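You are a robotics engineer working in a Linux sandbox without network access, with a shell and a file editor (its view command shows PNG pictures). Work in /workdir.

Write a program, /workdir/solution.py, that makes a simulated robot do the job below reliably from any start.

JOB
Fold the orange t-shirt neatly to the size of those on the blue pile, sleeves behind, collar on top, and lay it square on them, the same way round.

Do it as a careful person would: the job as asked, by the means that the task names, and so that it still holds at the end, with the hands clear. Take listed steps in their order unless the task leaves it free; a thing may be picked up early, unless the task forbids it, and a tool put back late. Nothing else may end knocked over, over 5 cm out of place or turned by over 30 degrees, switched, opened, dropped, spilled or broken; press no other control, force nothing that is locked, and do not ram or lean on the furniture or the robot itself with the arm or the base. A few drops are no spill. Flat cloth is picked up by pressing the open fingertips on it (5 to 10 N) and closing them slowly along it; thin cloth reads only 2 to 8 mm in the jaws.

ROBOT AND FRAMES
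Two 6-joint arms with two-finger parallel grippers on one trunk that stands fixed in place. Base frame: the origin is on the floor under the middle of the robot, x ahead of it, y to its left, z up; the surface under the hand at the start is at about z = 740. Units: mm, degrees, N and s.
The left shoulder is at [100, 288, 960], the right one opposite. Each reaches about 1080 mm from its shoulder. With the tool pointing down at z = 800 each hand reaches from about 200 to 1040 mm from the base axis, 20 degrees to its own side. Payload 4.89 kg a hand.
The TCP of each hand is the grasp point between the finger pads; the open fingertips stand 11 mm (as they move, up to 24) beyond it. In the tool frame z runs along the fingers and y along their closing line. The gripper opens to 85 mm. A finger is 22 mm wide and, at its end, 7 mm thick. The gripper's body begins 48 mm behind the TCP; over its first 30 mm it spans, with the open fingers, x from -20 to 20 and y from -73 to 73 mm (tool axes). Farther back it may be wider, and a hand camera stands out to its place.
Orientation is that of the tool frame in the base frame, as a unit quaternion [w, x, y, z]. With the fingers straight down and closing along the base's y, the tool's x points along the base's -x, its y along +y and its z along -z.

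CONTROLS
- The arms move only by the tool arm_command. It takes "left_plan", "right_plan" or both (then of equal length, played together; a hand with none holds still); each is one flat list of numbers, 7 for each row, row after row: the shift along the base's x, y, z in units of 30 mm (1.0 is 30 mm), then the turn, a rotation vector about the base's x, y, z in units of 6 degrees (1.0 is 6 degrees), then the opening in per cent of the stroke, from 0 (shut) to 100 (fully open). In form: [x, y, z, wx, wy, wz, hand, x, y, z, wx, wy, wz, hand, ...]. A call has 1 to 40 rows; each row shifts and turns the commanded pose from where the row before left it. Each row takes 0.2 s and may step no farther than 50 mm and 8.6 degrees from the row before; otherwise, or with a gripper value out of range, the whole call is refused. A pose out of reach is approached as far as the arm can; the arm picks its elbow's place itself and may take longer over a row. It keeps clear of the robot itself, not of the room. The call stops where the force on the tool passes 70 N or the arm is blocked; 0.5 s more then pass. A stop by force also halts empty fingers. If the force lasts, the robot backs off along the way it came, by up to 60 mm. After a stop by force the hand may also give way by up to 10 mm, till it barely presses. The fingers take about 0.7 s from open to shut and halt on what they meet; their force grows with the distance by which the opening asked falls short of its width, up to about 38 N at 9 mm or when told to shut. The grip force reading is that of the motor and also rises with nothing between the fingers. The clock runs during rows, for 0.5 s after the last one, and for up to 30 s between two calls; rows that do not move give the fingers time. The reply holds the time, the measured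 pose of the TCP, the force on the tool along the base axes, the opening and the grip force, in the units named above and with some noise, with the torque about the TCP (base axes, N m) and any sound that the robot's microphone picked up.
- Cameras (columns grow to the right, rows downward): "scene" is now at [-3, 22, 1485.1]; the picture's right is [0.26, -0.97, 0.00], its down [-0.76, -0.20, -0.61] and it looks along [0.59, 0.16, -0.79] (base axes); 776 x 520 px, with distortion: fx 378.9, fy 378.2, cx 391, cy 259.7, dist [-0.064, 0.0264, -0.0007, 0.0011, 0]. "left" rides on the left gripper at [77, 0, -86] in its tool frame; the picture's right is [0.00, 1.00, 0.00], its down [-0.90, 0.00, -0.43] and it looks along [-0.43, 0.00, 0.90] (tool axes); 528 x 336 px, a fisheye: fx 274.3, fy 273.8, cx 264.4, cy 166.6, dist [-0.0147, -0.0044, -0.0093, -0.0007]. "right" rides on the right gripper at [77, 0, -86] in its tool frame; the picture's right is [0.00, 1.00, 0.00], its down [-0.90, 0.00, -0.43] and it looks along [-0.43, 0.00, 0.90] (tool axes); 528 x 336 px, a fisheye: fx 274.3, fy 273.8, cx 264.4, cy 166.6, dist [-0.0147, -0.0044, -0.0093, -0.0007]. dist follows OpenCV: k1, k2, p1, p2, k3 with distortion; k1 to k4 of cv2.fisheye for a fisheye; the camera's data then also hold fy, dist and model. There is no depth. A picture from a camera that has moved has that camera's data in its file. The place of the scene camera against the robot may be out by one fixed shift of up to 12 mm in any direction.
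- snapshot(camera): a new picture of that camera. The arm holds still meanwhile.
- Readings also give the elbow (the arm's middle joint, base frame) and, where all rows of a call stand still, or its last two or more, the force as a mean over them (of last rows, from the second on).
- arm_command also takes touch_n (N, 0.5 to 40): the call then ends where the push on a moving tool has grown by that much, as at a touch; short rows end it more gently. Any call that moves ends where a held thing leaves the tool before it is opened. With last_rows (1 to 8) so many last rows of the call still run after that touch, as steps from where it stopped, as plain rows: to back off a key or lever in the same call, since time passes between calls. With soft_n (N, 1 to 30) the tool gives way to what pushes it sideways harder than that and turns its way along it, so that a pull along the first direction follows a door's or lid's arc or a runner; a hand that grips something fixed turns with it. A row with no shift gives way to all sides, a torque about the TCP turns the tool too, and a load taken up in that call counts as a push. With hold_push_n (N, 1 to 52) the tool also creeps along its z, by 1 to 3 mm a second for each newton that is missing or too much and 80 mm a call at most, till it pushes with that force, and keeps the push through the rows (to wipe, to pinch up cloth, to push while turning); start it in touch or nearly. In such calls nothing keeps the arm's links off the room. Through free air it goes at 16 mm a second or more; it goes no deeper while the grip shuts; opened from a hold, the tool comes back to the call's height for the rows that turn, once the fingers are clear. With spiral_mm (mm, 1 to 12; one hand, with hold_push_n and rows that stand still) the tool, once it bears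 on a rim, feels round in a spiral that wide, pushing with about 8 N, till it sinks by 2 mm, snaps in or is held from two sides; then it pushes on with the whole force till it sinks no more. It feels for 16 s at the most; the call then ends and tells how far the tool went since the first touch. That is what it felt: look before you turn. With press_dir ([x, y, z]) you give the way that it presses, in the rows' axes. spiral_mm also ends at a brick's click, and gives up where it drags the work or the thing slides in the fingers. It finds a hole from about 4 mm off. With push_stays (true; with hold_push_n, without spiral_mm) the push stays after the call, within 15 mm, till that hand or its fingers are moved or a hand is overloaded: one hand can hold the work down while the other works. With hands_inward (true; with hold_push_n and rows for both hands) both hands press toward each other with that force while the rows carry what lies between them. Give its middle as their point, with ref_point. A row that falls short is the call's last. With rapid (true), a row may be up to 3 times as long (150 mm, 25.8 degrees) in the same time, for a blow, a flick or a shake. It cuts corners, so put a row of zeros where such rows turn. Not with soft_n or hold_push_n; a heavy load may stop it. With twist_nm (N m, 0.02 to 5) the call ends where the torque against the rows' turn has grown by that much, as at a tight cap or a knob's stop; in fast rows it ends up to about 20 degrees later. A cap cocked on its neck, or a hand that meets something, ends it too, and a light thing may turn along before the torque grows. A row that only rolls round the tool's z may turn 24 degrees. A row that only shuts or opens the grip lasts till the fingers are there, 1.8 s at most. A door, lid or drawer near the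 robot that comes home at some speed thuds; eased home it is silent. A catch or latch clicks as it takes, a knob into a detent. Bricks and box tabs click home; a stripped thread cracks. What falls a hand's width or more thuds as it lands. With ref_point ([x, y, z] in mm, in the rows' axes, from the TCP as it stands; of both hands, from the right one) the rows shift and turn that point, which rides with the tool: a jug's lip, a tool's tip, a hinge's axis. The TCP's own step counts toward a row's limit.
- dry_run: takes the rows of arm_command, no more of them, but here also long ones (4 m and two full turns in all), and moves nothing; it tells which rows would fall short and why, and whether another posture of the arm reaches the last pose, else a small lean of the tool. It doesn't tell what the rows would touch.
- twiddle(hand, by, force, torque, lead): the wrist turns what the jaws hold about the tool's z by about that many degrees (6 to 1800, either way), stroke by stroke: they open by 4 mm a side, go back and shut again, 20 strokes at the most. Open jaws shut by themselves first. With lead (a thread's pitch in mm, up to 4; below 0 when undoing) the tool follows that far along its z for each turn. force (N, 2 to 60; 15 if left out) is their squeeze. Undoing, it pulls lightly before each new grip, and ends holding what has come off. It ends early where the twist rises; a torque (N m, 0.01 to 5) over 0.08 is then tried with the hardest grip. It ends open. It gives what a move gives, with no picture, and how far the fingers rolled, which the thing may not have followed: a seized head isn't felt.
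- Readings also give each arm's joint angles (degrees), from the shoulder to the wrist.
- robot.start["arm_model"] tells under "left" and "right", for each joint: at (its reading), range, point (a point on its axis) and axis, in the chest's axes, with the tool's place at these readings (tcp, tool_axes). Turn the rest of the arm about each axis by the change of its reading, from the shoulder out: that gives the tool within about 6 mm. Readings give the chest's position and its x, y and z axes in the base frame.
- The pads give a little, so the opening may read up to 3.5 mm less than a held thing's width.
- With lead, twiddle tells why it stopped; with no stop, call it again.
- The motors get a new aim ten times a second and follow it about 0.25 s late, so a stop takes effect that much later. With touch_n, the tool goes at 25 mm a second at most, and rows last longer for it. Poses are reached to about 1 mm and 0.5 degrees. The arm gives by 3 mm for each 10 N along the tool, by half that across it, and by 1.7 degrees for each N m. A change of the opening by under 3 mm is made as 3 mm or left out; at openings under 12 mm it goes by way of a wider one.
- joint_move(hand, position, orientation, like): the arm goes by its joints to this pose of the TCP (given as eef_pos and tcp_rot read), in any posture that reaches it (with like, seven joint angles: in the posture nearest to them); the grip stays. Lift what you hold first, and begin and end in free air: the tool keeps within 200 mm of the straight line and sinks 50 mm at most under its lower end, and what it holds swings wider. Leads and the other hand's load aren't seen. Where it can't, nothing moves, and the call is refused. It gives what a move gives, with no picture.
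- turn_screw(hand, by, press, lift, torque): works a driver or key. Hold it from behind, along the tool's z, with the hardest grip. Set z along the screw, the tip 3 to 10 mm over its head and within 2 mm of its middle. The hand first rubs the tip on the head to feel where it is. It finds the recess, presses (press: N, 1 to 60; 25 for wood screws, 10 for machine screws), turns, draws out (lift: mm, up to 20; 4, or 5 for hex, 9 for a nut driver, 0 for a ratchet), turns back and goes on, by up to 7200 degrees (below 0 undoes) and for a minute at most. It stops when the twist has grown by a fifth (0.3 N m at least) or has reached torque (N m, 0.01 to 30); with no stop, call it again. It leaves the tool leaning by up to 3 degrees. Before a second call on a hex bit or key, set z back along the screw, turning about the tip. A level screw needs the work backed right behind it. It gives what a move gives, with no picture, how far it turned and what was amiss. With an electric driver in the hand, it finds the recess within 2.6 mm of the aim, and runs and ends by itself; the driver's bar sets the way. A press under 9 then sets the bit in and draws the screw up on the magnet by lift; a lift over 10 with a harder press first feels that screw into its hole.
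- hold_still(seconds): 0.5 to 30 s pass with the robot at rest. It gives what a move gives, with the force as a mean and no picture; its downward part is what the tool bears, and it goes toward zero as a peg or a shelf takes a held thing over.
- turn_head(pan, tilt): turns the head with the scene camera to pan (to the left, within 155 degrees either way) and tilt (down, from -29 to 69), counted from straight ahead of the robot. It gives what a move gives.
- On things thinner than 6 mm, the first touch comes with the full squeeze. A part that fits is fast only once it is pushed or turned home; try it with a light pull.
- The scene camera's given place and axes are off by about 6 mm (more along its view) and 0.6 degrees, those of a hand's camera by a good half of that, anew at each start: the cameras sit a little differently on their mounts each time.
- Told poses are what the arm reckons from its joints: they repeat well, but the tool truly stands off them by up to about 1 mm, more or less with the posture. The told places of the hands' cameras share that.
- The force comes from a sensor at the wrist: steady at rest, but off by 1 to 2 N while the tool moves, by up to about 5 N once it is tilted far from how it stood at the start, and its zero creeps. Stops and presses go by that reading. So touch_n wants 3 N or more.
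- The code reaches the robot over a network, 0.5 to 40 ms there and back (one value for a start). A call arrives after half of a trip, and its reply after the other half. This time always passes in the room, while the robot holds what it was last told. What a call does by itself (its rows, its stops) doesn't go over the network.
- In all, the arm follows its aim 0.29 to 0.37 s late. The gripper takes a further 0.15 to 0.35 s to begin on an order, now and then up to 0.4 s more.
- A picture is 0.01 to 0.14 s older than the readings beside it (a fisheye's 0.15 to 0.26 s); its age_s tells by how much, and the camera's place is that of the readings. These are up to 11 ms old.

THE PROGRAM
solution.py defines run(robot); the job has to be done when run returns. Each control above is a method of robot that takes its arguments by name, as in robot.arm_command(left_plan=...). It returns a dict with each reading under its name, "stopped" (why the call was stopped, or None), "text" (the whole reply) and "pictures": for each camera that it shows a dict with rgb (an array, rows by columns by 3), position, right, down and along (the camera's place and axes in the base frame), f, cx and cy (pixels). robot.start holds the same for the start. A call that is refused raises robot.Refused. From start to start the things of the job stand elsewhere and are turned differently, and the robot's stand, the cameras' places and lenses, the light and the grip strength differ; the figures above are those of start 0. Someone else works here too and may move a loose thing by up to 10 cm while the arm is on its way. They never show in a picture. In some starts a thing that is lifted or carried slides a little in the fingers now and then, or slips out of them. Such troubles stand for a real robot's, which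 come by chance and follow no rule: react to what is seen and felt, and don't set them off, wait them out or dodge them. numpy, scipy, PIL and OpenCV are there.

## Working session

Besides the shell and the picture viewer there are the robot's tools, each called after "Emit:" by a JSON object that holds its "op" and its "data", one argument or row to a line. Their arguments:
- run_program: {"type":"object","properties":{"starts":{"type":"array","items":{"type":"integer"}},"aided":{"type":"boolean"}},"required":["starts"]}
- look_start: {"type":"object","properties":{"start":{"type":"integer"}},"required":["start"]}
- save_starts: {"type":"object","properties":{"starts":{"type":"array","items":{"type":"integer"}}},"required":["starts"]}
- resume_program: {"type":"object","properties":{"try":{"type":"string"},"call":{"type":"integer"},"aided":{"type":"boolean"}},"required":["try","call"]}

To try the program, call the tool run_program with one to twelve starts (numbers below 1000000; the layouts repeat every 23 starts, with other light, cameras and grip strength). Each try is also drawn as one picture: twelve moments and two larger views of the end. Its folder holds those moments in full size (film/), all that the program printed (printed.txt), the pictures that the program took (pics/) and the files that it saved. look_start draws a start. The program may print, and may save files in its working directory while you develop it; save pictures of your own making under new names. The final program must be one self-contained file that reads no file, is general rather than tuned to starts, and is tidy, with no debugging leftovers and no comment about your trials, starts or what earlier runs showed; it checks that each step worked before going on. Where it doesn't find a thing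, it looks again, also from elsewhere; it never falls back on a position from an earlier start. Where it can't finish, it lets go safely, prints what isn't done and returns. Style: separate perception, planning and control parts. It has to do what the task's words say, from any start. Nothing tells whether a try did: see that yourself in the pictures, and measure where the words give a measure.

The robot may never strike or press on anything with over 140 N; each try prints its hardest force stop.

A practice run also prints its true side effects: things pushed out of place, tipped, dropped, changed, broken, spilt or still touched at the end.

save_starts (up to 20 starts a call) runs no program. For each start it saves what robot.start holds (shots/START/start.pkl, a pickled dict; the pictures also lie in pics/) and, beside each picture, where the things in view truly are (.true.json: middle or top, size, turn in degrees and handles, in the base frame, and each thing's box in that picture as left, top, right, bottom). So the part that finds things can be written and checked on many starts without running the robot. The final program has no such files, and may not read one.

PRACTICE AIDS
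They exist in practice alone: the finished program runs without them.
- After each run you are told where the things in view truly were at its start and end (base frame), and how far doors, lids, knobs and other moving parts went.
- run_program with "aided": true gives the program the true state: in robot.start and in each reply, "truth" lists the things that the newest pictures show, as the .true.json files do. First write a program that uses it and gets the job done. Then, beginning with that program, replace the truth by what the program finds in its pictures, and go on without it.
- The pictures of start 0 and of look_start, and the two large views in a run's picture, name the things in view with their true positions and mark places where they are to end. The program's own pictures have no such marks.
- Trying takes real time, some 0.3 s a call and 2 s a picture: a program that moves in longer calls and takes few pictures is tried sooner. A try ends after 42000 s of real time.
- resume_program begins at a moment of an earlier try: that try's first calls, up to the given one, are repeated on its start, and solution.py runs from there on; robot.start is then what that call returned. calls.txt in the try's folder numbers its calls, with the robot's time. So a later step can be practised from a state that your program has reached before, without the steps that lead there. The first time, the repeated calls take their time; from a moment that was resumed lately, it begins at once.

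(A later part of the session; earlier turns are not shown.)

```bash
cd /workdir && ls && ls runs && wc -l f/* && cat mkf.sh && cat f/a_head.py f/b_see.py
```

```text
__pycache__
f
mk.sh
mkf.sh
old
pics
runs
shots
solution.py
src
start0
tools
view
003_start0
004_start14
004_start15
005_start14
005_start15
006_start13
006_start5
007_start13
007_start5
008_start5
009_start5
010_start5
011_start5
012_start5
013_start100
013_start101
013_start102
013_start103
013_start92
013_start93
013_start94
013_start95
013_start96
013_start97
013_start98
013_start99
014_start104
014_start105
014_start106
014_start107
014_start108
014_start109
014_start110
014_start111
014_start112
014_start113
014_start114
015_start5
016_start13
016_start8
  100 f/a_head.py
  196 f/b_see.py
   99 f/c_find.py
  319 f/d_plan.py
  168 f/e_act.py
  262 f/g_job.py
   57 f/z_debug.py
 1201 total
#!/bin/bash
# mkf.sh [extra files]: builds solution.py from f/ (plus development extras)
cd /workdir; cat f/[a-y]_*.py "$@" > solution.py; python3 -m py_compile solution.py && wc -l solution.py
"""Folds the crumpled orange t-shirt and lays it on the blue pile.

The shirt is spread by passing it from corner to corner until both hands hold its hem. It is laid face
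down and folded in half, its sides are folded in, and it is turned over onto the pile.
Lengths are in mm and angles in degrees; heights count from the table's top.
"""
from itertools import product

import cv2
import numpy as np
from scipy.spatial.transform import Rotation

HANDS = ("left", "right")
SIDE = {"left": 1, "right": -1}
OTHER = {"left": "right", "right": "left"}
ATTEMPTS = 8
TABLE_Z = 740.0
TIP = 23.0  # from the TCP to the ends of the nearly shut fingers

# The t-shirt laid flat, in a frame between its neck points that points toward the hem.
LENGTH = 470.0
NECK, SLEEVE_TIP, SLEEVE_END, ARMPIT, HEM = np.array([(0, 58), (114, 260), (197, 216), (195, 172), (LENGTH, 173)], float)
# The folded ones, in a frame at their middle that points away from the collar.
PILE_SIZE, PILE_TOP, PILE_HEIGHT = np.array([244.0, 215.0]), np.array([228.0, 200.0]), 41.0
FOLD = 238.0  # where the shirt is folded across
CREASE = 86.0  # where its sides are folded in


class Setback(Exception):
    """A step did not turn out as it should."""


# ---------------------------------------------------------------- Geometry

def unit(v):
    v = np.asarray(v, float)
    return v / max(np.linalg.norm(v), 1e-9)


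def heading(degrees):
    return np.array([np.cos(np.radians(degrees)), np.sin(np.radians(degrees))])


def angle(v):
    return float(np.degrees(np.arctan2(v[1], v[0])))


def wrap(degrees, period=360):
    return (degrees + period / 2) % period - period / 2


def leftward(v):
    return np.array([-v[1], v[0]])


def mirror(points, side=-1):
    return np.asarray(points, float) * (1, side)


def distance(a, b):
    return float(np.linalg.norm(np.asarray(a)[:2] - np.asarray(b)[:2]))


def above(xy, height):
    return np.array([xy[0], xy[1], TABLE_Z + height], float)


def around(xy, radius):
    return xy[0] - radius, xy[0] + radius, xy[1] - radius, xy[1] + radius


def inside(bounds, xy, margin=0.0):
    x, y = xy[..., 0], xy[..., 1]
    return (x > bounds[0] + margin) & (x < bounds[1] - margin) & (y > bounds[2] + margin) & (y < bounds[3] - margin)


class Frame:
    """A place and a direction in the table's plane; local points are (along, to the left)."""

    def __init__(self, origin, turn):
        self.origin, self.turn = np.array(origin[:2], float), float(turn)
        self.axes = np.array([heading(turn), heading(turn + 90)])

    def place(self, local):
        return self.origin + np.asarray(local, float) @ self.axes

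    def direction(self, local):
        return np.asarray(local, float) @ self.axes

    def local(self, point):
        return (np.asarray(point, float)[..., :2] - self.origin) @ self.axes.T

    def moved(self, along=0.0, left=0.0, turn=0.0):
        return Frame(self.place((along, left)), self.turn + turn)

    def side(self, hand):
        """+1 if that hand works on this frame's left, else -1."""
        return SIDE[hand] if self.axes[0][0] > 0 else -SIDE[hand]


# ---------------------------------------------------------------- Perception

def project(camera, points):
    """Pixels of points in the base frame, and their distances from the lens."""
    d = np.asarray(points, float) - camera["position"]
    x, y, z = d @ camera["right"], d @ camera["down"], d @ camera["along"]
    k = camera["dist"]
    if camera["model"] == "fisheye":
        r = np.maximum(np.hypot(x, y), 1e-9)
        t = np.arctan2(r, z)
        bent = t * np.polyval([k[3], k[2], k[1], k[0], 1], t * t)
        u, v, seen = x * bent / r, y * bent / r, t < 1.02
    else:
        a, b = x / np.maximum(z, 1e-6), y / np.maximum(z, 1e-6)
        r2 = np.minimum(a * a + b * b, 9)
        gain = np.polyval([k[4], k[1], k[0], 1], r2)
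        u = a * gain + 2 * k[2] * a * b + k[3] * (r2 + 2 * a * a)
        v = b * gain + k[2] * (r2 + 2 * b * b) + 2 * k[3] * a * b
        seen = r2 < 3
    pixels = np.stack([u * camera["f"] + camera["cx"], v * camera["fy"] + camera["cy"]], -1)
    pixels[~seen] = -1000
    return pixels.astype(np.float32), np.linalg.norm(d, axis=-1)


def hidden(camera, points):
    """Which points lie behind a part of the robot (camera["bodies"]: rods with radii)."""
    rays = points - camera["position"]
    rays /= np.linalg.norm(rays, axis=-1, keepdims=True)
    covered = np.zeros(points.shape[:-1], bool)
    for a, b, radius in camera["bodies"]:
        steps = int(np.linalg.norm(b - a) / (0.6 * radius)) + 2
        for ball in np.linspace(a, b, steps) - camera["position"]:
            if ball @ ball > (1.1 * radius) ** 2:
                covered |= rays @ ball > np.sqrt(ball @ ball - radius ** 2)
    return covered


def balanced(rgb):
    """The picture scaled so that its glare is white, and the table's tone in it.

    The tone is the table's redness (r - g) / r in the shade and its blue level in the sun.
    """
    smooth = cv2.GaussianBlur(rgb.astype(np.float32), (0, 0), 0.7)
    pixels = smooth.reshape(-1, 3)[::5]
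    glare = pixels[pixels.sum(1) >= np.percentile(pixels.sum(1), 98)].mean(0)
    gain = 255 / (glare if glare.min() > 205 else np.float32(max(glare.max(), 235)))
    r, g, b = (pixels * gain).T
    shaded, sunlit = (r > 50) & (r < 215) & (g < 1.03 * r) & (g > 0.79 * r) & (b < 0.95 * g), (r > 235) & (g > r - 20)
    return smooth * gain, (np.percentile(1 - g[shaded] / r[shaded], 35) if shaded.sum() > 300 else 0.08,
                           np.percentile(b[sunlit], 30) if sunlit.sum() > 300 else 230)


def disc(radius):
    return cv2.getStructuringElement(cv2.MORPH_ELLIPSE, (2 * int(radius) + 1,) * 2)


def orange(r, g, b, tone, cell):
    """Per cell: +1 for orange cloth, -1 for anything else, and how far that can be trusted."""
    needed = 3 + r * (tone[0] + 0.12)
    vote = np.clip((r - g - needed) / (0.35 * needed + 2), -1, 1)
    trust = np.interp(g, [225, 245], [1, 0.02]) * np.interp(r, [12, 30], [0.05, 1])
    # Cloth in full sun fades to the same cream as the table does at the rim of a shadow.
    faded = np.clip(np.maximum(r - g - 22, tone[1] - 40 - b) / 11, -1, 1)
    shadow = cv2.morphologyEx(((r < 235) & (vote < -0.3)).astype(np.uint8), cv2.MORPH_OPEN, disc(5 / cell))
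    faded[(cv2.dilate(shadow, disc(20 / cell)) > 0) & (faded > 0)] = 0
    sunlit = (r > 243) & (faded > vote)
    return np.where(sunlit, faded, vote), np.where(sunlit & (faded > 0), np.maximum(trust, 0.2), trust)


def blue(r, g, b, tone, cell):
    return np.clip((b - 1.05 * r - 2) / (0.03 * b + 2), -1, 1), np.interp(r, [235, 250], [1, 0.05])


def bare(r, g, b, tone, cell):
    """+1 for the table's own top, -1 for the browner ground and for anything blue."""
    pale = np.clip((r * (tone[0] + 0.07) - (r - g)) / (0.03 * r + 1), -1, 1)
    return np.minimum(pale, -blue(r, g, b, tone, cell)[0]), np.interp(r, [15, 40], [0.05, 1])


class TopView:
    """What pictures show of a level plane, as a map from +1 (yes) over 0 (not seen) to -1 (no)."""

    def __init__(self, pictures, bounds, table=None, judge=orange, height=2.0, cell=2.0):
        self.corner, self.cell = np.array([bounds[0], bounds[2]], float), cell
        x, y = np.meshgrid(np.arange(bounds[0], bounds[1], cell), np.arange(bounds[2], bounds[3], cell), indexing="ij")
        self.xy = np.stack([x, y], -1)
        points = np.stack([x, y, np.full_like(x, TABLE_Z + height)], -1)
        self.layers = [self._layer(camera, points, judge) for camera in pictures]
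        total = sum(weight for _, _, weight in self.layers)
        self.map = (sum(vote * weight for _, vote, weight in self.layers) / (total + 0.02)).astype(np.float32)
        if table is not None:
            self.map[~inside(table, self.xy, 8)] = -0.3

    def _layer(self, camera, points, judge):
        pixels, reach = project(camera, points)
        picture, tone = balanced(camera["rgb"])
        colours = cv2.remap(picture, pixels, None, cv2.INTER_LINEAR)
        framed = inside((0, picture.shape[1] - 1, 0, picture.shape[0] - 1), pixels, 2)
        covered = cv2.resize(hidden(camera, points[::3, ::3]).astype(np.float32), framed.shape[::-1]) > 0.01
        vote, trust = judge(*np.moveaxis(colours, -1, 0), tone, self.cell)
        return colours, vote, trust * (framed & ~covered) * (550 / reach) ** 6

    def at(self, points, image=None):
        cells = ((np.asarray(points) - self.corner) / self.cell).astype(np.float32)
        flat = cells.reshape(-1, 2)[:, ::-1]
        flat = np.resize(flat, (len(flat) // 1000 + 1, 1000, 2))
        values = cv2.remap(self.map if image is None else image, flat, None, cv2.INTER_LINEAR)
        return values.ravel()[:cells.size // 2].reshape(cells.shape[:-1])

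    def blob(self, near=None):
        """The points of the largest patch, or of a large one nearest to a place."""
        mask = cv2.morphologyEx((self.map > 0.1).astype(np.uint8), cv2.MORPH_OPEN, disc(4.5 / self.cell))
        joined = cv2.morphologyEx(mask, cv2.MORPH_CLOSE, disc(11 / self.cell))
        count, labels, stats, _ = cv2.connectedComponentsWithStats(joined)
        if count < 2:
            return np.zeros((0, 2))
        areas = stats[1:, cv2.CC_STAT_AREA]
        patches = [self.xy[labels == i + 1] for i in np.argsort(-areas) if areas[i] > 0.2 * areas.max()]
        if near is None:
            return patches[0]
        return min(patches, key=lambda patch: np.linalg.norm(patch - near, axis=1).min())

    def edges(self, points, normals, span):
        """How far along each normal the map steps from yes to no, and how clearly (0 to 1)."""
        offsets = np.arange(-span - 6, span + 7.0)
        profile = self.at(points[:, None] + normals[:, None] * offsets[:, None])
        kernel = np.array([[1] * 6 + [0] + [-1] * 6], np.float32) / 12
        step = cv2.filter2D(profile, -1, kernel)[:, 6:-6]
        best = np.argmax(step - 0.1 * np.abs(offsets[6:-6]) / span, axis=1)
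        return offsets[6:-6][best], step[np.arange(len(best)), best]


def outline(*lines, spacing=8.0):
    """Points and outward normals along lines that have the cloth on their left."""
    points, normals = [], []
    for line in lines:
        for a, b in zip(np.array(line[:-1], float), np.array(line[1:], float)):
            count = max(1, round(distance(a, b) / spacing))
            points += [a + (b - a) * (i + 0.5) / count for i in range(count)]
            normals += [-leftward(unit(b - a))] * count
    return np.array(points), np.array(normals)


def symmetric(*line):
    """The outline of a line on a frame's left and of its mirror image."""
    return outline(line, mirror(line[::-1]))


def box(length, width):
    return symmetric((length / 2, 0), (length / 2, width / 2), (-length / 2, width / 2), (-length / 2, 0))


def fit_outline(view, shape, guess, shift=60.0, turn=15.0):
    """The frame near a guess in which an outline matches the view, and how well (1 at best)."""
    points, normals = shape
    middle = points.mean(0)
    steps = np.arange(-shift, shift + 1, 7.0)
    shifts = np.stack(np.meshgrid(steps, steps), -1).reshape(-1, 1, 2)
    best = -np.inf
    for extra in np.arange(-turn, turn + 0.1, 2.5):
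        frame = Frame(guess.place(middle), guess.turn + extra).moved(*-middle)
        p, n = frame.place(points[::2]), frame.direction(normals[::2])
        score = (view.at(p - 8 * n + shifts) - view.at(p + 8 * n + shifts)).mean(1)
        score -= 0.1 * np.linalg.norm(shifts[:, 0], axis=1) / 100
        if score.max() > best:
            best, found = score.max(), Frame(frame.origin + shifts[score.argmax(), 0], frame.turn)
    levers = points - middle
    slopes = np.column_stack([normals, (levers[:, 0] * normals[:, 1] - levers[:, 1] * normals[:, 0]) / 100])
    for span in (14, 12, 10, 10):
        offsets, clear = view.edges(found.place(points), found.direction(normals), span)
        weighted = slopes.T * np.clip(clear - 0.4, 0, 1) / (1 + (offsets / (0.4 * span)) ** 2)
        along, left, twist = np.linalg.solve(weighted @ slopes + 0.3 * np.eye(3), weighted @ offsets)
        found = found.moved(*(middle + (along, left)), np.degrees(twist / 100)).moved(*-middle)
    return found, float(np.clip(clear, 0, 1).mean())


def best_run(values):
    """Start and end of the stretch with the largest sum."""
    sums = np.concatenate([[0], np.cumsum(values)])
    end = np.argmax(sums - np.minimum.accumulate(sums))
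    return np.argmin(sums[:end + 1]), end


def find_table(pictures):
    """The table's top as (near, far, right, left), or None."""
    view = TopView(pictures, (150, 1550, -1000, 1000), judge=bare, height=0, cell=5)
    votes = np.clip(8 * view.map, -1, 1) - 0.05
    right, left = votes.shape[1] // 4, 3 * votes.shape[1] // 4
    for _ in range(3):
        near, far = best_run(votes[:, right:left].sum(1))
        right, left = best_run(votes[near:far].sum(0))
    if min(far - near, left - right) * view.cell < 500:
        return None
    return tuple(view.corner[[0, 0, 1, 1]] + view.cell * (np.array([near, far, right, left]) - 0.5))
```

```bash
cd /workdir && cat f/c_find.py
```

```text
def seam_depth(view, frame, seam):
    """How much darker than both its sides a curved seam is, at the best place near where it is expected."""
    points, normals = frame.place(seam[0]), frame.direction(seam[1])
    shifts = frame.direction(np.stack(np.meshgrid(np.arange(-14, 15, 2.0), np.arange(-12, 13, 2.0)), -1).reshape(-1, 1, 2))
    depths = []
    for colours, _, _ in view.layers:
        shade = cv2.GaussianBlur(np.log(colours.sum(-1) + 20), (0, 0), 1.5 / view.cell)
        inner, on, outer = (view.at(points + shifts + offset * normals, shade) for offset in (-7, 0, 7))
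        depths.append(np.percentile(np.minimum(inner, outer) - on, 40, axis=1).max())
    return float(max(depths))


def shows_front(view, shirt):
    """Whether the deep scoop of the collar's front lies on top."""
    return seam_depth(view, shirt, symmetric((24, 62), (45, 55), (63, 42), (75, 22), (80, 0))) > 0.014


def find_pile(pictures, table):
    """Roughly where the blue pile is, or None."""
    points = TopView(pictures, table, table, blue, PILE_HEIGHT, 4).blob()
    return points.mean(0) if len(points) * 4 ** 2 > 0.3 * PILE_TOP.prod() else None


def measure_pile(picture, near, turn=None):
    """The pile's frame, or None if it is not seen clearly. Its collar tells the direction unless that is known."""
    view = TopView([picture], around(near, 270), None, blue, PILE_HEIGHT - 3, 1.5)
    points = view.blob(near)
    if len(points) < 500:
        return None
    middle, _, square = cv2.minAreaRect(points.astype(np.float32))
    turns = (square, square + 90) if turn is None else (turn + wrap(square - turn, 90),)
    pile, match = max((fit_outline(view, box(*PILE_TOP), Frame(middle, t), 21, 7.5) for t in turns),
                      key=lambda fit: fit[1])
    if turn is None:
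        collar = symmetric((-105, 62), (-85, 56), (-72, 48), (-64, 40), (-50, 30), (-44, 15), (-43, 0))
        lead = seam_depth(view, pile, collar) - seam_depth(view, pile.moved(turn=180), collar)
        if abs(lead) < 0.012:
            return None
        pile = pile.moved(turn=180 * (lead < 0))
    return pile if match > 0.5 else None


def track_pile(pictures, pile):
    """The pile's frame, changed only if the pictures show clearly that it has been moved."""
    view = TopView(pictures, around(pile.origin, 300), None, blue, PILE_HEIGHT - 3, 2.5)
    (moved, new), (_, old) = (fit_outline(view, box(*PILE_TOP), pile, *slack) for slack in ((112, 20), (7, 2.5)))
    return moved if new > max(old + 0.15, 0.45) else pile


def find_shirt(pictures, table):
    """Points all over the orange shirt, or None."""
    points = TopView(pictures, table, table, orange, 6, 3).blob()
    return points if 12000 < len(points) * 3 ** 2 < 260000 else None


def find_sleeves(view, laid, ends):
    """Each hand's sleeve tip and the way it points, in a shirt that two hands have laid down by two corners.

    laid points the way the hands went and ends are their last places. They held both sleeves, or a sleeve
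    and the opposite corner of the hem. Returns None if the shirt looks like neither.
    """
    held = {hand: (ends[hand], laid.side(hand) * laid.axes[1]) for hand in HANDS}
    options = [(find_skirt(view, laid)[1], held)]
    for hand in HANDS:
        side = -laid.side(hand)
        sleeve, hem = mirror(SLEEVE_TIP, -side), mirror(HEM, side)
        turned = Frame((0, 0), angle(ends[OTHER[hand]] - ends[hand]) - angle(hem - sleeve))
        guess = Frame((ends["left"] + ends["right"]) / 2 - turned.place((sleeve + hem) / 2), turned.turn)
        line = [ARMPIT + (110, 0), ARMPIT, SLEEVE_END, SLEEVE_TIP, NECK, (12, 0), mirror(NECK), mirror(NECK + SLEEVE_TIP) / 2]
        shirt, match = fit_outline(view, outline(mirror(line, side)[::side]), guess, 60, 20)
        loose = shirt.place(mirror(SLEEVE_TIP, side)), shirt.direction(mirror(heading(100), side))
        options.append((match, {**held, OTHER[hand]: loose}))
    match, sleeves = max(options, key=lambda option: option[0])
    return sleeves if match > 0.55 else None


def find_skirt(view, laid):
    """The shirt's frame, from its lower half, after it was laid down by both sleeves; and how well that fits."""
    return fit_outline(view, symmetric((LENGTH, 0), HEM, HEM - (170, 0)), laid.moved(SLEEVE_TIP[0], turn=180), 70, 15)


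def find_shoulders(view, guess):
    """The shirt's frame, from its upper edge, while the hem is still held up; and how well that fits."""
    return fit_outline(view, symmetric(SLEEVE_TIP, NECK, (10, 25), (12, 0)), guess, 50, 10)


def find_halved(view, guess):
    """The shirt's frame after it was folded in half, its hem on its shoulders; and how well that fits."""
    sleeves = symmetric(ARMPIT + (35, 0), ARMPIT, SLEEVE_END, SLEEVE_TIP, 0.7 * SLEEVE_TIP + 0.3 * NECK)
    fold = symmetric((FOLD + 4, 0), (FOLD + 4, HEM[1] - 20))
    return fit_outline(view, (np.vstack([sleeves[0], fold[0][::3]]), np.vstack([sleeves[1], fold[1][::3]])), guess, 30, 8)


def extent(points, frame):
    """The frame moved to the middle of a patch, and the patch's size (length, width)."""
    low, high = np.percentile(frame.local(points), (1.5, 98.5), axis=0)
    return frame.moved(*(low + high) / 2), (high - low) / 0.97
```

```bash
cd /workdir && cat f/d_plan.py f/e_act.py
```

```text
# ---------------------------------------------------------------- Planning

def shoulder(hand):
    return np.array([60.0, 420.0 * SIDE[hand], 960.0])


def bearing(hand, xy):
    """The direction in which the arm reaches out to a place; as a yaw, the middle of the wrist's range."""
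    return angle(np.asarray(xy)[:2] - shoulder(hand)[:2]) + 12 * SIDE[hand]


def tool_down(yaw=0.0, lean=(0.0, 0.0)):
    """Fingers down. At yaw 0 they close along y, the camera toward the robot; they point along lean (degrees)."""
    return (Rotation.from_rotvec([lean[1], -lean[0], 0], degrees=True)
            * Rotation.from_euler("z", yaw, degrees=True) * Rotation.from_quat([0, 1, 0, 0]))


class Pose:
    """The fingertips' place, the tool's yaw and lean, and the opening in mm (None: as it is)."""

    def __init__(self, tip, yaw, lean=(0.0, 0.0), opening=None):
        self.tip, self.yaw, self.lean, self.opening = np.array(tip, float), float(yaw), np.array(lean, float), opening

    def rotation(self):
        return tool_down(self.yaw, self.lean)

    def but(self, shift=(0, 0, 0), **changes):
        return Pose(**{**vars(self), "tip": self.tip + shift, **changes})


class Posture:
    """Where an arm's links stand, elbow up, for a pose of its tool. Its stretch spans upper arm and forearm."""

    def __init__(self, hand, pose):
        self.tip, self.axes = pose.tip, pose.rotation().as_matrix()
        self.base, forward = shoulder(hand), self.axes[:, 2]
        self.wrist = self.tip - (242 + TIP) * forward
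        reach = self.wrist - self.base
        swing = angle(reach) + SIDE[hand] * np.degrees(np.arcsin(min(134 / np.hypot(*reach[:2]), 1)))
        out, across = np.append(heading(swing), 0), np.append(heading(swing + 90), 0)
        self.knuckle = self.wrist - 100 * unit(np.cross(forward, across))
        ahead, up = (self.knuckle - self.base) @ out, self.knuckle[2] - self.base[2]
        self.stretch = np.hypot(ahead, up)
        rise = np.arctan2(up, ahead) + np.arccos(np.clip((425 ** 2 + self.stretch ** 2 - 392 ** 2) / (850 * self.stretch), -1, 1))
        self.elbow = self.base + 425 * (np.cos(rise) * out + [0, 0, np.sin(rise)])
        self.forearm_end = self.base + ahead * out + [0, 0, up]
        self.inset = -138 * SIDE[hand] * across

    def on_tool(self, x, y, z):
        return self.tip + self.axes @ [x, y, z - TIP]

    def rods(self, opening):
        """The arm and its gripper as rods (end, end, radius)."""
        tool = self.on_tool
        rods = [(self.base + self.inset, self.elbow + self.inset, 70), (self.elbow + self.inset, self.elbow, 75),
                (self.elbow, self.forearm_end, 52), (self.forearm_end, self.knuckle, 55), (self.knuckle, self.wrist, 55),
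                (self.wrist, tool(0, 0, -140), 50), (tool(0, 0, -140), tool(0, 0, -75), 40), (tool(60, 0, -105), tool(85, 0, -100), 30)]
        for side in (1, -1):
            pad = side * (opening / 2 + 5)
            rods += [(tool(0, pad, TIP - 10 - opening / 8), tool(0, pad, -20), 14), (tool(0, pad + 8 * side, -25), tool(0, 55 * side, -65), 22)]
        return rods

    def feasible(self):
        """Whether the arm gets there, with its camera clear of the table."""
        return 232 < self.stretch < 803 and self.on_tool(85, 0, -100)[2] > TABLE_Z + 45


def within_reach(hand, pose, limit=790):
    """The pose, leant outward or inward as far as the arm needs, and turned no farther than the wrist goes."""
    middle = bearing(hand, pose.tip)
    pose = pose.but(yaw=np.clip(pose.yaw, middle - 150, middle + 150))
    for _ in range(32):
        stretch = Posture(hand, pose).stretch
        if 240 < stretch < limit:
            break
        pose = pose.but(lean=pose.lean + heading(middle) * (3 if stretch > 500 else -3))
    return pose


def viewpoint(hand, xy, height):
    """A pose that has the hand's camera at that height over a place, or aimed at it from as near as it gets."""
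    inward = unit(shoulder(hand)[:2] - xy)
    for back in range(0, 600, 15):
        lean = np.degrees(np.arctan(-back * inward / height)) - (13, 0)
        camera = above(xy + back * inward - (15, 0), height)
        pose = Pose(camera - tool_down(0, lean).apply([77, 0, -86 - TIP]), 0, lean, 85.0)
        if Posture(hand, pose).stretch < 785:
            break
    return pose


def resting(hand):
    return Pose(above((520, 450 * SIDE[hand]), 320), 0)


def on_pile(pile, xy, margin=0.0):
    return (np.abs(pile.local(xy)) < PILE_SIZE / 2 + margin).all(-1)


def rim(pile):
    return pile.place(box(*PILE_SIZE)[0])


class Grip:
    """A pinch: the fingertips come down around centre and close along across.

    outward is the side of the gripped cloth that faces away from the other hand once it hangs.
    """
    thickness = base = scoop = 0.0
    yaw, spins = None, (0,)

    def approach(self, hand):
        """The pose in which the open fingers just touch, with the least lean that the arm allows."""
        middle = bearing(hand, self.centre) if self.yaw is None else self.yaw
        choices = product(self.spins, range(-39, 40, 3), range(-12, 13, 3))
        for spin, sway, tilt in sorted(choices, key=lambda c: (c[0] / 4) ** 2 + c[1] ** 2 + 3 * (c[2] - self.scoop) ** 2):
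            across = heading(angle(self.across) + spin)
            height = self.base + 2 + 0.2 * self.thickness + np.sin(np.radians(np.abs([sway, tilt]))) @ (11, self.opening / 2)
            pose = Pose(above(self.centre, height), middle + wrap(angle(across) + 90 - middle, 180),
                        sway * leftward(across) - tilt * across, self.opening)
            if Posture(hand, pose).feasible() and Posture(hand, pose.but((0, 0, 80))).feasible():
                return pose
        raise Setback("the cloth is out of the %s hand's reach" % hand)


class TipGrip(Grip):
    """A pinch around a tip of the cloth."""
    opening, spins = 40.0, range(-75, 91, 15)

    def __init__(self, tip, outward, base=0.0):
        self.outward, self.across, self.base = outward, leftward(outward), base
        self.centre = tip - 17 * outward

    @classmethod
    def farthest(cls, points, way, base=0.0):
        """The grip of the tip that lies farthest along a way."""
        depth = (points @ way).max() - points @ way
        tip = points[depth < 8].mean(0)
        near = points[(depth < 45) & (np.linalg.norm(points - tip, axis=1) < 70)]
        return cls(tip, unit(tip - near.mean(0) + 2 * way) if len(near) else way, base)

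    def aim(self, view):
        points = view.blob(self.centre)
        points = points[np.linalg.norm(points - self.centre, axis=1) < 60]
        if len(points) < 50 or ((points - self.centre) @ self.outward).max() > 55:
            raise Setback("the cloth's tip is not where it was")
        self.centre = self.farthest(points, self.outward).centre

    def deepen(self):
        pass


class EdgeGrip(Grip):
    """A pinch across an edge of the cloth: one finger comes down by gap beside it, the other by bite on it.

    across is that edge's normal. At a corner, end is the normal of the other edge, which is margin away.
    """

    def __init__(self, edge, across, end=None, margin=16.0, bite=24.0, gap=7.0, **more):
        self.edge, self.across, self.outward = edge, across, across
        self.end, self.margin, self.bite, self.gap = end, margin, bite, gap
        vars(self).update(more)

    @property
    def centre(self):
        return self.edge - self.across * (self.bite - self.gap) / 2

    @property
    def opening(self):
        return self.bite + self.gap

    def aim(self, view):
        def offset(point, normal):
            offsets, clear = view.edges(point + np.outer([-6, 0, 6], leftward(normal)), np.array([normal] * 3), 22)
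            return normal * np.median(offsets) * (np.median(clear) > 0.55)

        for _ in range(2):
            self.edge = self.edge + offset(self.edge, self.across)
            if self.end is not None:
                self.edge = self.edge + offset(self.edge - 0.8 * self.bite * self.across + self.margin * self.end, self.end)
        if view.at(self.edge - np.outer([10, 20, 30], self.across)).max() < -0.3:
            raise Setback("the cloth's edge is not where it was")

    def deepen(self):
        self.bite += 8


def choose_corner(points, hand, pile, hint):
    """The grip of a tip that stands out, on the hand's own side or near a hint, and off the pile if there is one."""
    middle = points.mean(0)
    offsets = points - middle
    score = np.linalg.norm(offsets, axis=1)
    score += 0.25 * SIDE[hand] * offsets[:, 1] if hint is None else -0.8 * np.linalg.norm(points - hint, axis=1)
    score -= 300 * on_pile(pile, points, 30) + 3 * np.maximum(np.linalg.norm(points - shoulder(hand)[:2], axis=1) - 990, 0)
    tip = points[score.argmax()]
    near = points[np.linalg.norm(points - tip, axis=1) < 60]
    return TipGrip.farthest(near, unit(tip - middle), PILE_HEIGHT * on_pile(pile, tip, 5))


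def pair(frame, yaws, along, height, span, lean=(0.0, 0.0)):
    """Poses of both hands, span apart across a frame."""
    return {hand: within_reach(hand, Pose(above(frame.place((along, frame.side(hand) * span / 2)), height), yaws[hand], lean))
            for hand in HANDS}


def together(poses):
    return {hand: [both[hand] for both in poses] for hand in HANDS}


class Layout:
    """Where the work is done: in a lane on the free side of the pile, which the lead hand works on."""

    def __init__(self, table, pile, lead=None):
        self.table = table
        self.lead = lead or ("left" if pile.origin[1] < (table[2] + table[3]) / 2 else "right")
        self.other, self.free = OTHER[self.lead], SIDE[self.lead]
        self.pile_rim = rim(pile)
        self.y = self.free * max((self.free * self.pile_rim[:, 1]).max() + 285, 0)
        self.x = max(table[0] + 30, 425)
        # The last fold turns the shirt over, so it is laid out the opposite way to those on the pile.
        self.turn = 0 if pile.axes[0][0] < 0 else 180
        near, far = Frame((self.x, self.y), 180), Frame((self.x + 350, self.y), 0)
        self.first_lay, self.second_lay = (near, far) if self.turn == 0 else (far, near)

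    def rope(self, hand):
        """The way on which one hand lays the hanging shirt down across the lane, as (place, height)."""
        x = max(self.table[0] + 140, 570)
        way = ((-200, 600), (-185, 500), (170, 130), (330, 20)) if hand == self.lead else ((60, 600), (50, 500), (-120, 150), (-200, 20))
        return [(np.array([x, self.y + self.free * y]), height) for y, height in way]

    def folding_place(self):
        """The shirt's frame that keeps it on the table and off the pile, and asks the least of the arms."""
        corners = np.array([(-5, 60), (-5, 180), SLEEVE_TIP + (0, 15), SLEEVE_END + (10, 20), (330, 190)])
        corners = np.vstack([corners, mirror(corners)])
        # Along, to the side, and the reach that the arm has there without leaning; how much that counts.
        tasks = np.array([(FOLD, 85, 880, 3), (155, 235, 900, 2), (150, -25, 900, 1), (325, 160, 880, 0.5), (-50, 160, 700, 0.1)])

        def cost(frame):
            places = frame.place(corners)
            total = 0.05 * (frame.turn - self.turn) ** 2 + 0.02 * abs(frame.origin[1] - self.y)
            total += 10 * np.maximum(np.array(self.table)[[0, 2]] + 25 - places, 0).sum()
            total += 10 * np.maximum(places + 25 - np.array(self.table)[[1, 3]], 0).sum()
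            pile = frame.local(self.pile_rim)
            needed = np.interp(pile[:, 0], [-120, -20, 60, 220, 260, 350, 400], [0, 230, 285, 285, 220, 220, 0])
            total += 10 * max((needed - np.abs(pile[:, 1])).max(), 0)
            for hand in HANDS:
                hands = frame.place(mirror(tasks[:, :2], frame.side(hand)))
                reach = np.linalg.norm(hands - shoulder(hand)[:2], axis=1)
                total += (np.maximum(reach - tasks[:, 2], 0) + np.maximum(385 - reach, 0) + np.maximum(385 - hands[:, 0], 0)) @ tasks[:, 3]
            return total

        start = self.x + (0 if self.turn == 0 else 300)
        return min((Frame((start + dx, self.y + dy), self.turn + turn)
                    for dx, dy, turn in product(range(-20, 81, 20), range(-100, 61, 20) if self.free > 0 else range(-60, 101, 20), range(-20, 21, 5))), key=cost)


def side_fold(hand, start, shirt, grip, height):
    """The arc that takes a pinched cuff over to the other side, and the way in which the hand then leaves."""
    side = shirt.side(hand)
    held = mirror(shirt.local(grip.edge - grip.bite * grip.across), side)
    end = above(shirt.place((held[0], side * (2 * CREASE + 17 - held[1]))), height)
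    onward = shirt.direction(mirror(shirt.axes @ grip.across))
    spin, rise = wrap(angle(onward) - angle(grip.across), 180), 0.31 * distance(start.tip, end)
    arc = []
    for t in np.linspace(0, np.pi, 7)[1:]:
        part = (1 - np.cos(t)) / 2
        tip = start.tip + (end - start.tip) * part + [0, 0, rise * np.sin(t)]
        arc.append(within_reach(hand, Pose(tip, start.yaw + spin * t / np.pi, start.lean * (1 - part))))
    return arc, onward


def stacking(pile, yaws, length, span):
    """Poses that set the hanging package's collar end on the pile's and lower the rest along it."""
    hanging = length - 16
    start = -length / 2 - 17
    end = start + hanging
    way = ((start - 15, length + 26), (start - 3, hanging - 5), (start + 0.4 * hanging, 0.68 * hanging),
           (end - 35, 60), (end - 5, 15), (end + 20, 10))
    return [pair(pile, yaws, along, PILE_HEIGHT + height, span) for along, height in way]


def stacking_place(table, pile, shirt):
    """The pile's frame, slid toward the robot and the folded shirt as far as both hands need to reach over it."""
    yaws = {hand: wrap(pile.turn, 180) - 90 * SIDE[hand] for hand in HANDS}
    toward = np.sign([-pile.axes[0][0], pile.local(shirt.origin)[1]])
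    best, least = pile, np.inf
    for slide in sorted(product(range(0, 241, 20), range(0, 181, 20)), key=sum):
        place = pile.moved(*toward * slide)
        overhang = table[0] - rim(place)[:, 0].min()
        cost = 0.5 * sum(slide) + 40 * np.count_nonzero(slide) + any(slide) * 0.25 * max(overhang, 0) ** 2
        if cost >= least or inside((-20, 280, -130, 130), shirt.local(rim(place))).any():
            continue
        cost += max(8 * max(np.linalg.norm(pose.lean) - easy, 0) + 1000 * (not Posture(hand, pose).feasible())
                    for both, easy in zip(stacking(place, yaws, 245, 185), (48, 42, 40, 30, 22, 20)) for hand, pose in both.items())
        if cost < least:
            best, least = place, cost
    return best


def push(pile, axis, by):
    """A hand, its poses and how far they slide the pile along one of its axes: by, or as much of it as the hand can."""
    way = pile.axes[axis] * np.sign(by)
    strokes = []
    for hand in HANDS:
        poses, done = [], 0.0
        yaw = bearing(hand, pile.origin) + wrap(angle(way) - bearing(hand, pile.origin), 180)
        for along in [-30, *np.linspace(0, abs(by), 6)]:
            place = pile.origin + way * (along - PILE_SIZE[axis] / 2 - 9)
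            options = (Pose(above(place, abs(lean) / 6 - 6), yaw, way * lean, 85.0) for lean in (21, 14, 28, 7, 0, -7, -14, -21))
            pose = next((p for p in options if Posture(hand, p).feasible() and Posture(hand, p.but((0, 0, 100))).feasible()), None)
            if pose is None:
                break
            poses.append(pose)
            done = max(along, 0)
        merit = done + sum(pose.lean @ way for pose in poses) / 10 - distance(pile.origin, shoulder(hand)) / 100
        strokes.append((merit, hand, poses, done * np.sign(by)))
    return max(strokes, key=lambda stroke: stroke[0])[1:]


# ---------------------------------------------------------------- Control

class Arms:
    """Moves both hands through poses, and takes pictures."""

    def __init__(self, robot):
        self.robot, self.reading = robot, robot.start
        self.opening = {hand: self.width(hand) if self.width(hand) > 15 else 0.0 for hand in HANDS}

    def width(self, hand):
        return self.reading[hand + "_gripper_width"]

    def force(self, hand):
        return np.array(self.reading[hand + "_wrist_force"], float)

    def holds(self, hand):
        return self.opening[hand] == 0 and self.width(hand) > 0.6

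    def pose(self, hand):
        w, x, y, z = self.reading[hand + "_tcp_rot"]
        rotation = Rotation.from_quat([x, y, z, w])
        forward = rotation.apply([0, 0, 1])
        tip = np.array(self.reading[hand + "_eef_pos"], float) + TIP * forward
        lean = unit(forward[:2]) * np.degrees(np.arccos(np.clip(-forward[2], -1, 1)))
        yaw = -(tool_down(0, lean).inv() * rotation).as_rotvec(degrees=True)[2]
        middle = bearing(hand, tip)
        return Pose(tip, middle + wrap(yaw - middle), lean)

    def move(self, paths, step=48.0, settle=0):
        """Takes the hands through lists of poses (None: stay), side by side, and tells whether they arrived."""
        paths = {hand: path if isinstance(path, list) else [path] for hand, path in paths.items()}
        now, rows = {hand: self.pose(hand) for hand in paths}, {hand: [] for hand in paths}
        for k in range(max(map(len, paths.values()))):
            goal = {hand: path[k] if k < len(path) and path[k] else now[hand] for hand, path in paths.items()}
            count = max(self._rows_needed(now[hand], goal[hand], step) for hand in paths)
            for hand in paths:
                if goal[hand].opening is not None:
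                    self.opening[hand] = goal[hand].opening
                rows[hand] += self._rows(now[hand], goal[hand], count, self.opening[hand])
            now = goal
        for hand in paths:
            rows[hand] += [[0.0] * 6 + rows[hand][-1][6:]] * settle
        for first in range(0, max(map(len, rows.values())), 40):
            plans = {hand + "_plan": np.ravel(rows[hand][first:first + 40]).tolist() for hand in rows}
            self.reading = self.robot.arm_command(rapid=step > 48, **plans)
            if self.reading["stopped"]:
                break
        return all(np.linalg.norm(self.pose(hand).tip - now[hand].tip) < 15 for hand in paths)

    @staticmethod
    def _rows_needed(a, b, step):
        tilt = np.linalg.norm(b.lean - a.lean)
        way = np.linalg.norm(b.tip - a.tip) + TIP * np.radians(tilt)
        turn = abs(b.yaw - a.yaw) * (1 + tilt / 400) + tilt
        return int(max(1, np.ceil(way / step), np.ceil(turn / (step / 5 if step > 48 else 8))))

    @staticmethod
    def _rows(a, b, count, opening):
        parts = np.linspace(0, 1, count + 1)
        turns = [tool_down(a.yaw + t * (b.yaw - a.yaw), a.lean + t * (b.lean - a.lean)) for t in parts]
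        places = [a.tip + t * (b.tip - a.tip) - TIP * turn.apply([0, 0, 1]) for t, turn in zip(parts, turns)]
        return [[*((places[i + 1] - places[i]) / 30), *((turns[i + 1] * turns[i].inv()).as_rotvec(degrees=True) / 6),
                 min(100.0, opening / 0.85)] for i in range(count)]

    def turn_head(self, pan, tilt):
        self.reading = self.robot.turn_head(pan=pan, tilt=tilt)

    def pictures(self, *cameras):
        bodies = [rod for hand in HANDS for rod in Posture(hand, self.pose(hand)).rods(self.width(hand))]
        return [dict(self.robot.snapshot(camera=name)["pictures"][name], bodies=bodies) for name in cameras]

    def look(self, places, height):
        """Pictures from the hands' cameras over the given places, the hands kept apart."""
        places = {hand: np.array(xy, float) for hand, xy in places.items()}
        if len(places) == 2:
            gap = max(270 - places["left"][1] + places["right"][1], 0)
            places = {hand: xy + (0, SIDE[hand] * gap / 2) for hand, xy in places.items()}
        self.move({hand: viewpoint(hand, xy, height) for hand, xy in places.items()}, 110, 1)
        return self.pictures(*places)


class Hands(Arms):
    """Pinches, carries and lets go of cloth."""

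    def __init__(self, robot):
        super().__init__(robot)
        self.twist = dict.fromkeys(HANDS, 0.0)

    def reach(self, paths, step=48.0, settle=0):
        """A move that has to arrive, and with whatever the hands hold."""
        holding = [hand for hand in HANDS if self.holds(hand)]
        arrived = self.move(paths, step, settle)
        for hand in holding:
            if self.opening[hand] == 0 and not self.holds(hand):
                raise Setback("the cloth slipped out of the %s hand" % hand)
        if not arrived:
            raise Setback("a hand did not get where it should")

    def pinch(self, grips, tries=3):
        """Aims each grip from just above it, presses the open fingertips on the cloth and closes them."""
        for deeper in range(tries):
            touch = {hand: grip.approach(hand) for hand, grip in grips.items()}
            self.reach({hand: pose.but((0, 0, 80)) for hand, pose in touch.items()}, 110, 1)
            for (hand, grip), picture in zip(grips.items(), self.pictures(*grips)):
                grip.aim(TopView([picture], around(grip.centre, 100), height=2 + grip.base + grip.thickness, cell=1.5))
                touch[hand] = within_reach(hand, touch[hand].but(tip=np.append(grip.centre, touch[hand].tip[2] - deeper)), 808)
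                self.twist[hand] = touch[hand].yaw - angle(grip.outward)
            idle = {hand: self.force(hand)[2] for hand in grips}
            self.reach({hand: [pose.but((0, 0, z)) for z in (44, 32, 20, 8, 0)] for hand, pose in touch.items()})
            rise = {hand: np.clip(0.3 * (self.force(hand)[2] - idle[hand] - 7), -2.5 - 0.2 * grips[hand].thickness, 8) for hand in grips}
            self.move({hand: self.pose(hand).but((0, 0, rise[hand]), opening=0.0) for hand in grips})
            if max(map(self.width, grips)) > 22:
                self.move({hand: self.pose(hand) for hand in grips})
            grips = {hand: grip for hand, grip in grips.items() if not self.holds(hand)}
            if not grips:
                return
            self.move({hand: self.pose(hand).but((0, 0, 60), opening=30.0) for hand in grips}, 60)
            for grip in grips.values():
                grip.deepen()
        raise Setback("the fingers did not get hold of the cloth")

    def release(self, ways, brush=0.0):
        """Opens the hands and takes them away and up; first, level, by brush, to stroke the cloth flat."""
        paths = {}
        for hand, way in ways.items():
            pose = self.pose(hand)
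            steps = ((brush / 2, 0), (brush, 0)) if brush else ((8, 12),)
            paths[hand] = [pose.but(opening=24.0)] + [within_reach(hand, pose.but((*(way * along), up)))
                                                      for along, up in (*steps, (brush + 12, 45), (brush + 12, 110))]
        self.move(paths)

    def facing(self, hand, outward):
        """The yaw that turns the outer side of the held cloth that way."""
        yaw = self.pose(hand).yaw
        return yaw + wrap(self.twist[hand] + angle(outward) - yaw)

    def yaws(self, frame):
        return {hand: self.facing(hand, frame.side(hand) * frame.axes[1]) for hand in HANDS}

    def span(self):
        return distance(self.pose("left").tip, self.pose("right").tip)

    def tension(self):
        return (self.force("right") - self.force("left")) @ unit(self.pose("left").tip - self.pose("right").tip) / 2

    def hang(self, frame, along, height, span, step):
        """Lifts the cloth across a frame and spreads the hands until it is just taut. Returns their yaws and span."""
        yaws = self.yaws(frame)
        top = pair(frame, yaws, along, height, span)
        now = {hand: self.pose(hand) for hand in HANDS}
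        lifted = {hand: within_reach(hand, pose.but((*(0.3 * (top[hand].tip - pose.tip)[:2]), max(200 + TABLE_Z - pose.tip[2], 0))))
                  for hand, pose in now.items()}
        self.reach(together([lifted, top]), 80, 1)
        for _ in range(7):
            if self.tension() > 1.2:
                break
            span += step
            self.reach(pair(frame, yaws, along, height, span))
        return yaws, span - np.clip(3 * (self.tension() - 3), 0, 25)

    def lay(self, frame, length, span):
        """Hangs the cloth from both hands and draws it down onto the table, up to a frame. Returns where they end."""
        yaws, span = self.hang(frame, -length - 50, length + 50, span, 25)
        way = ((-length - 35, length - 5), (-0.45 * length, 0.33 * length), (-50, 28), (0, 14))
        self.reach(together([pair(frame, yaws, along, height, span) for along, height in way]))
        return {hand: self.pose(hand).tip[:2] for hand in HANDS}
```

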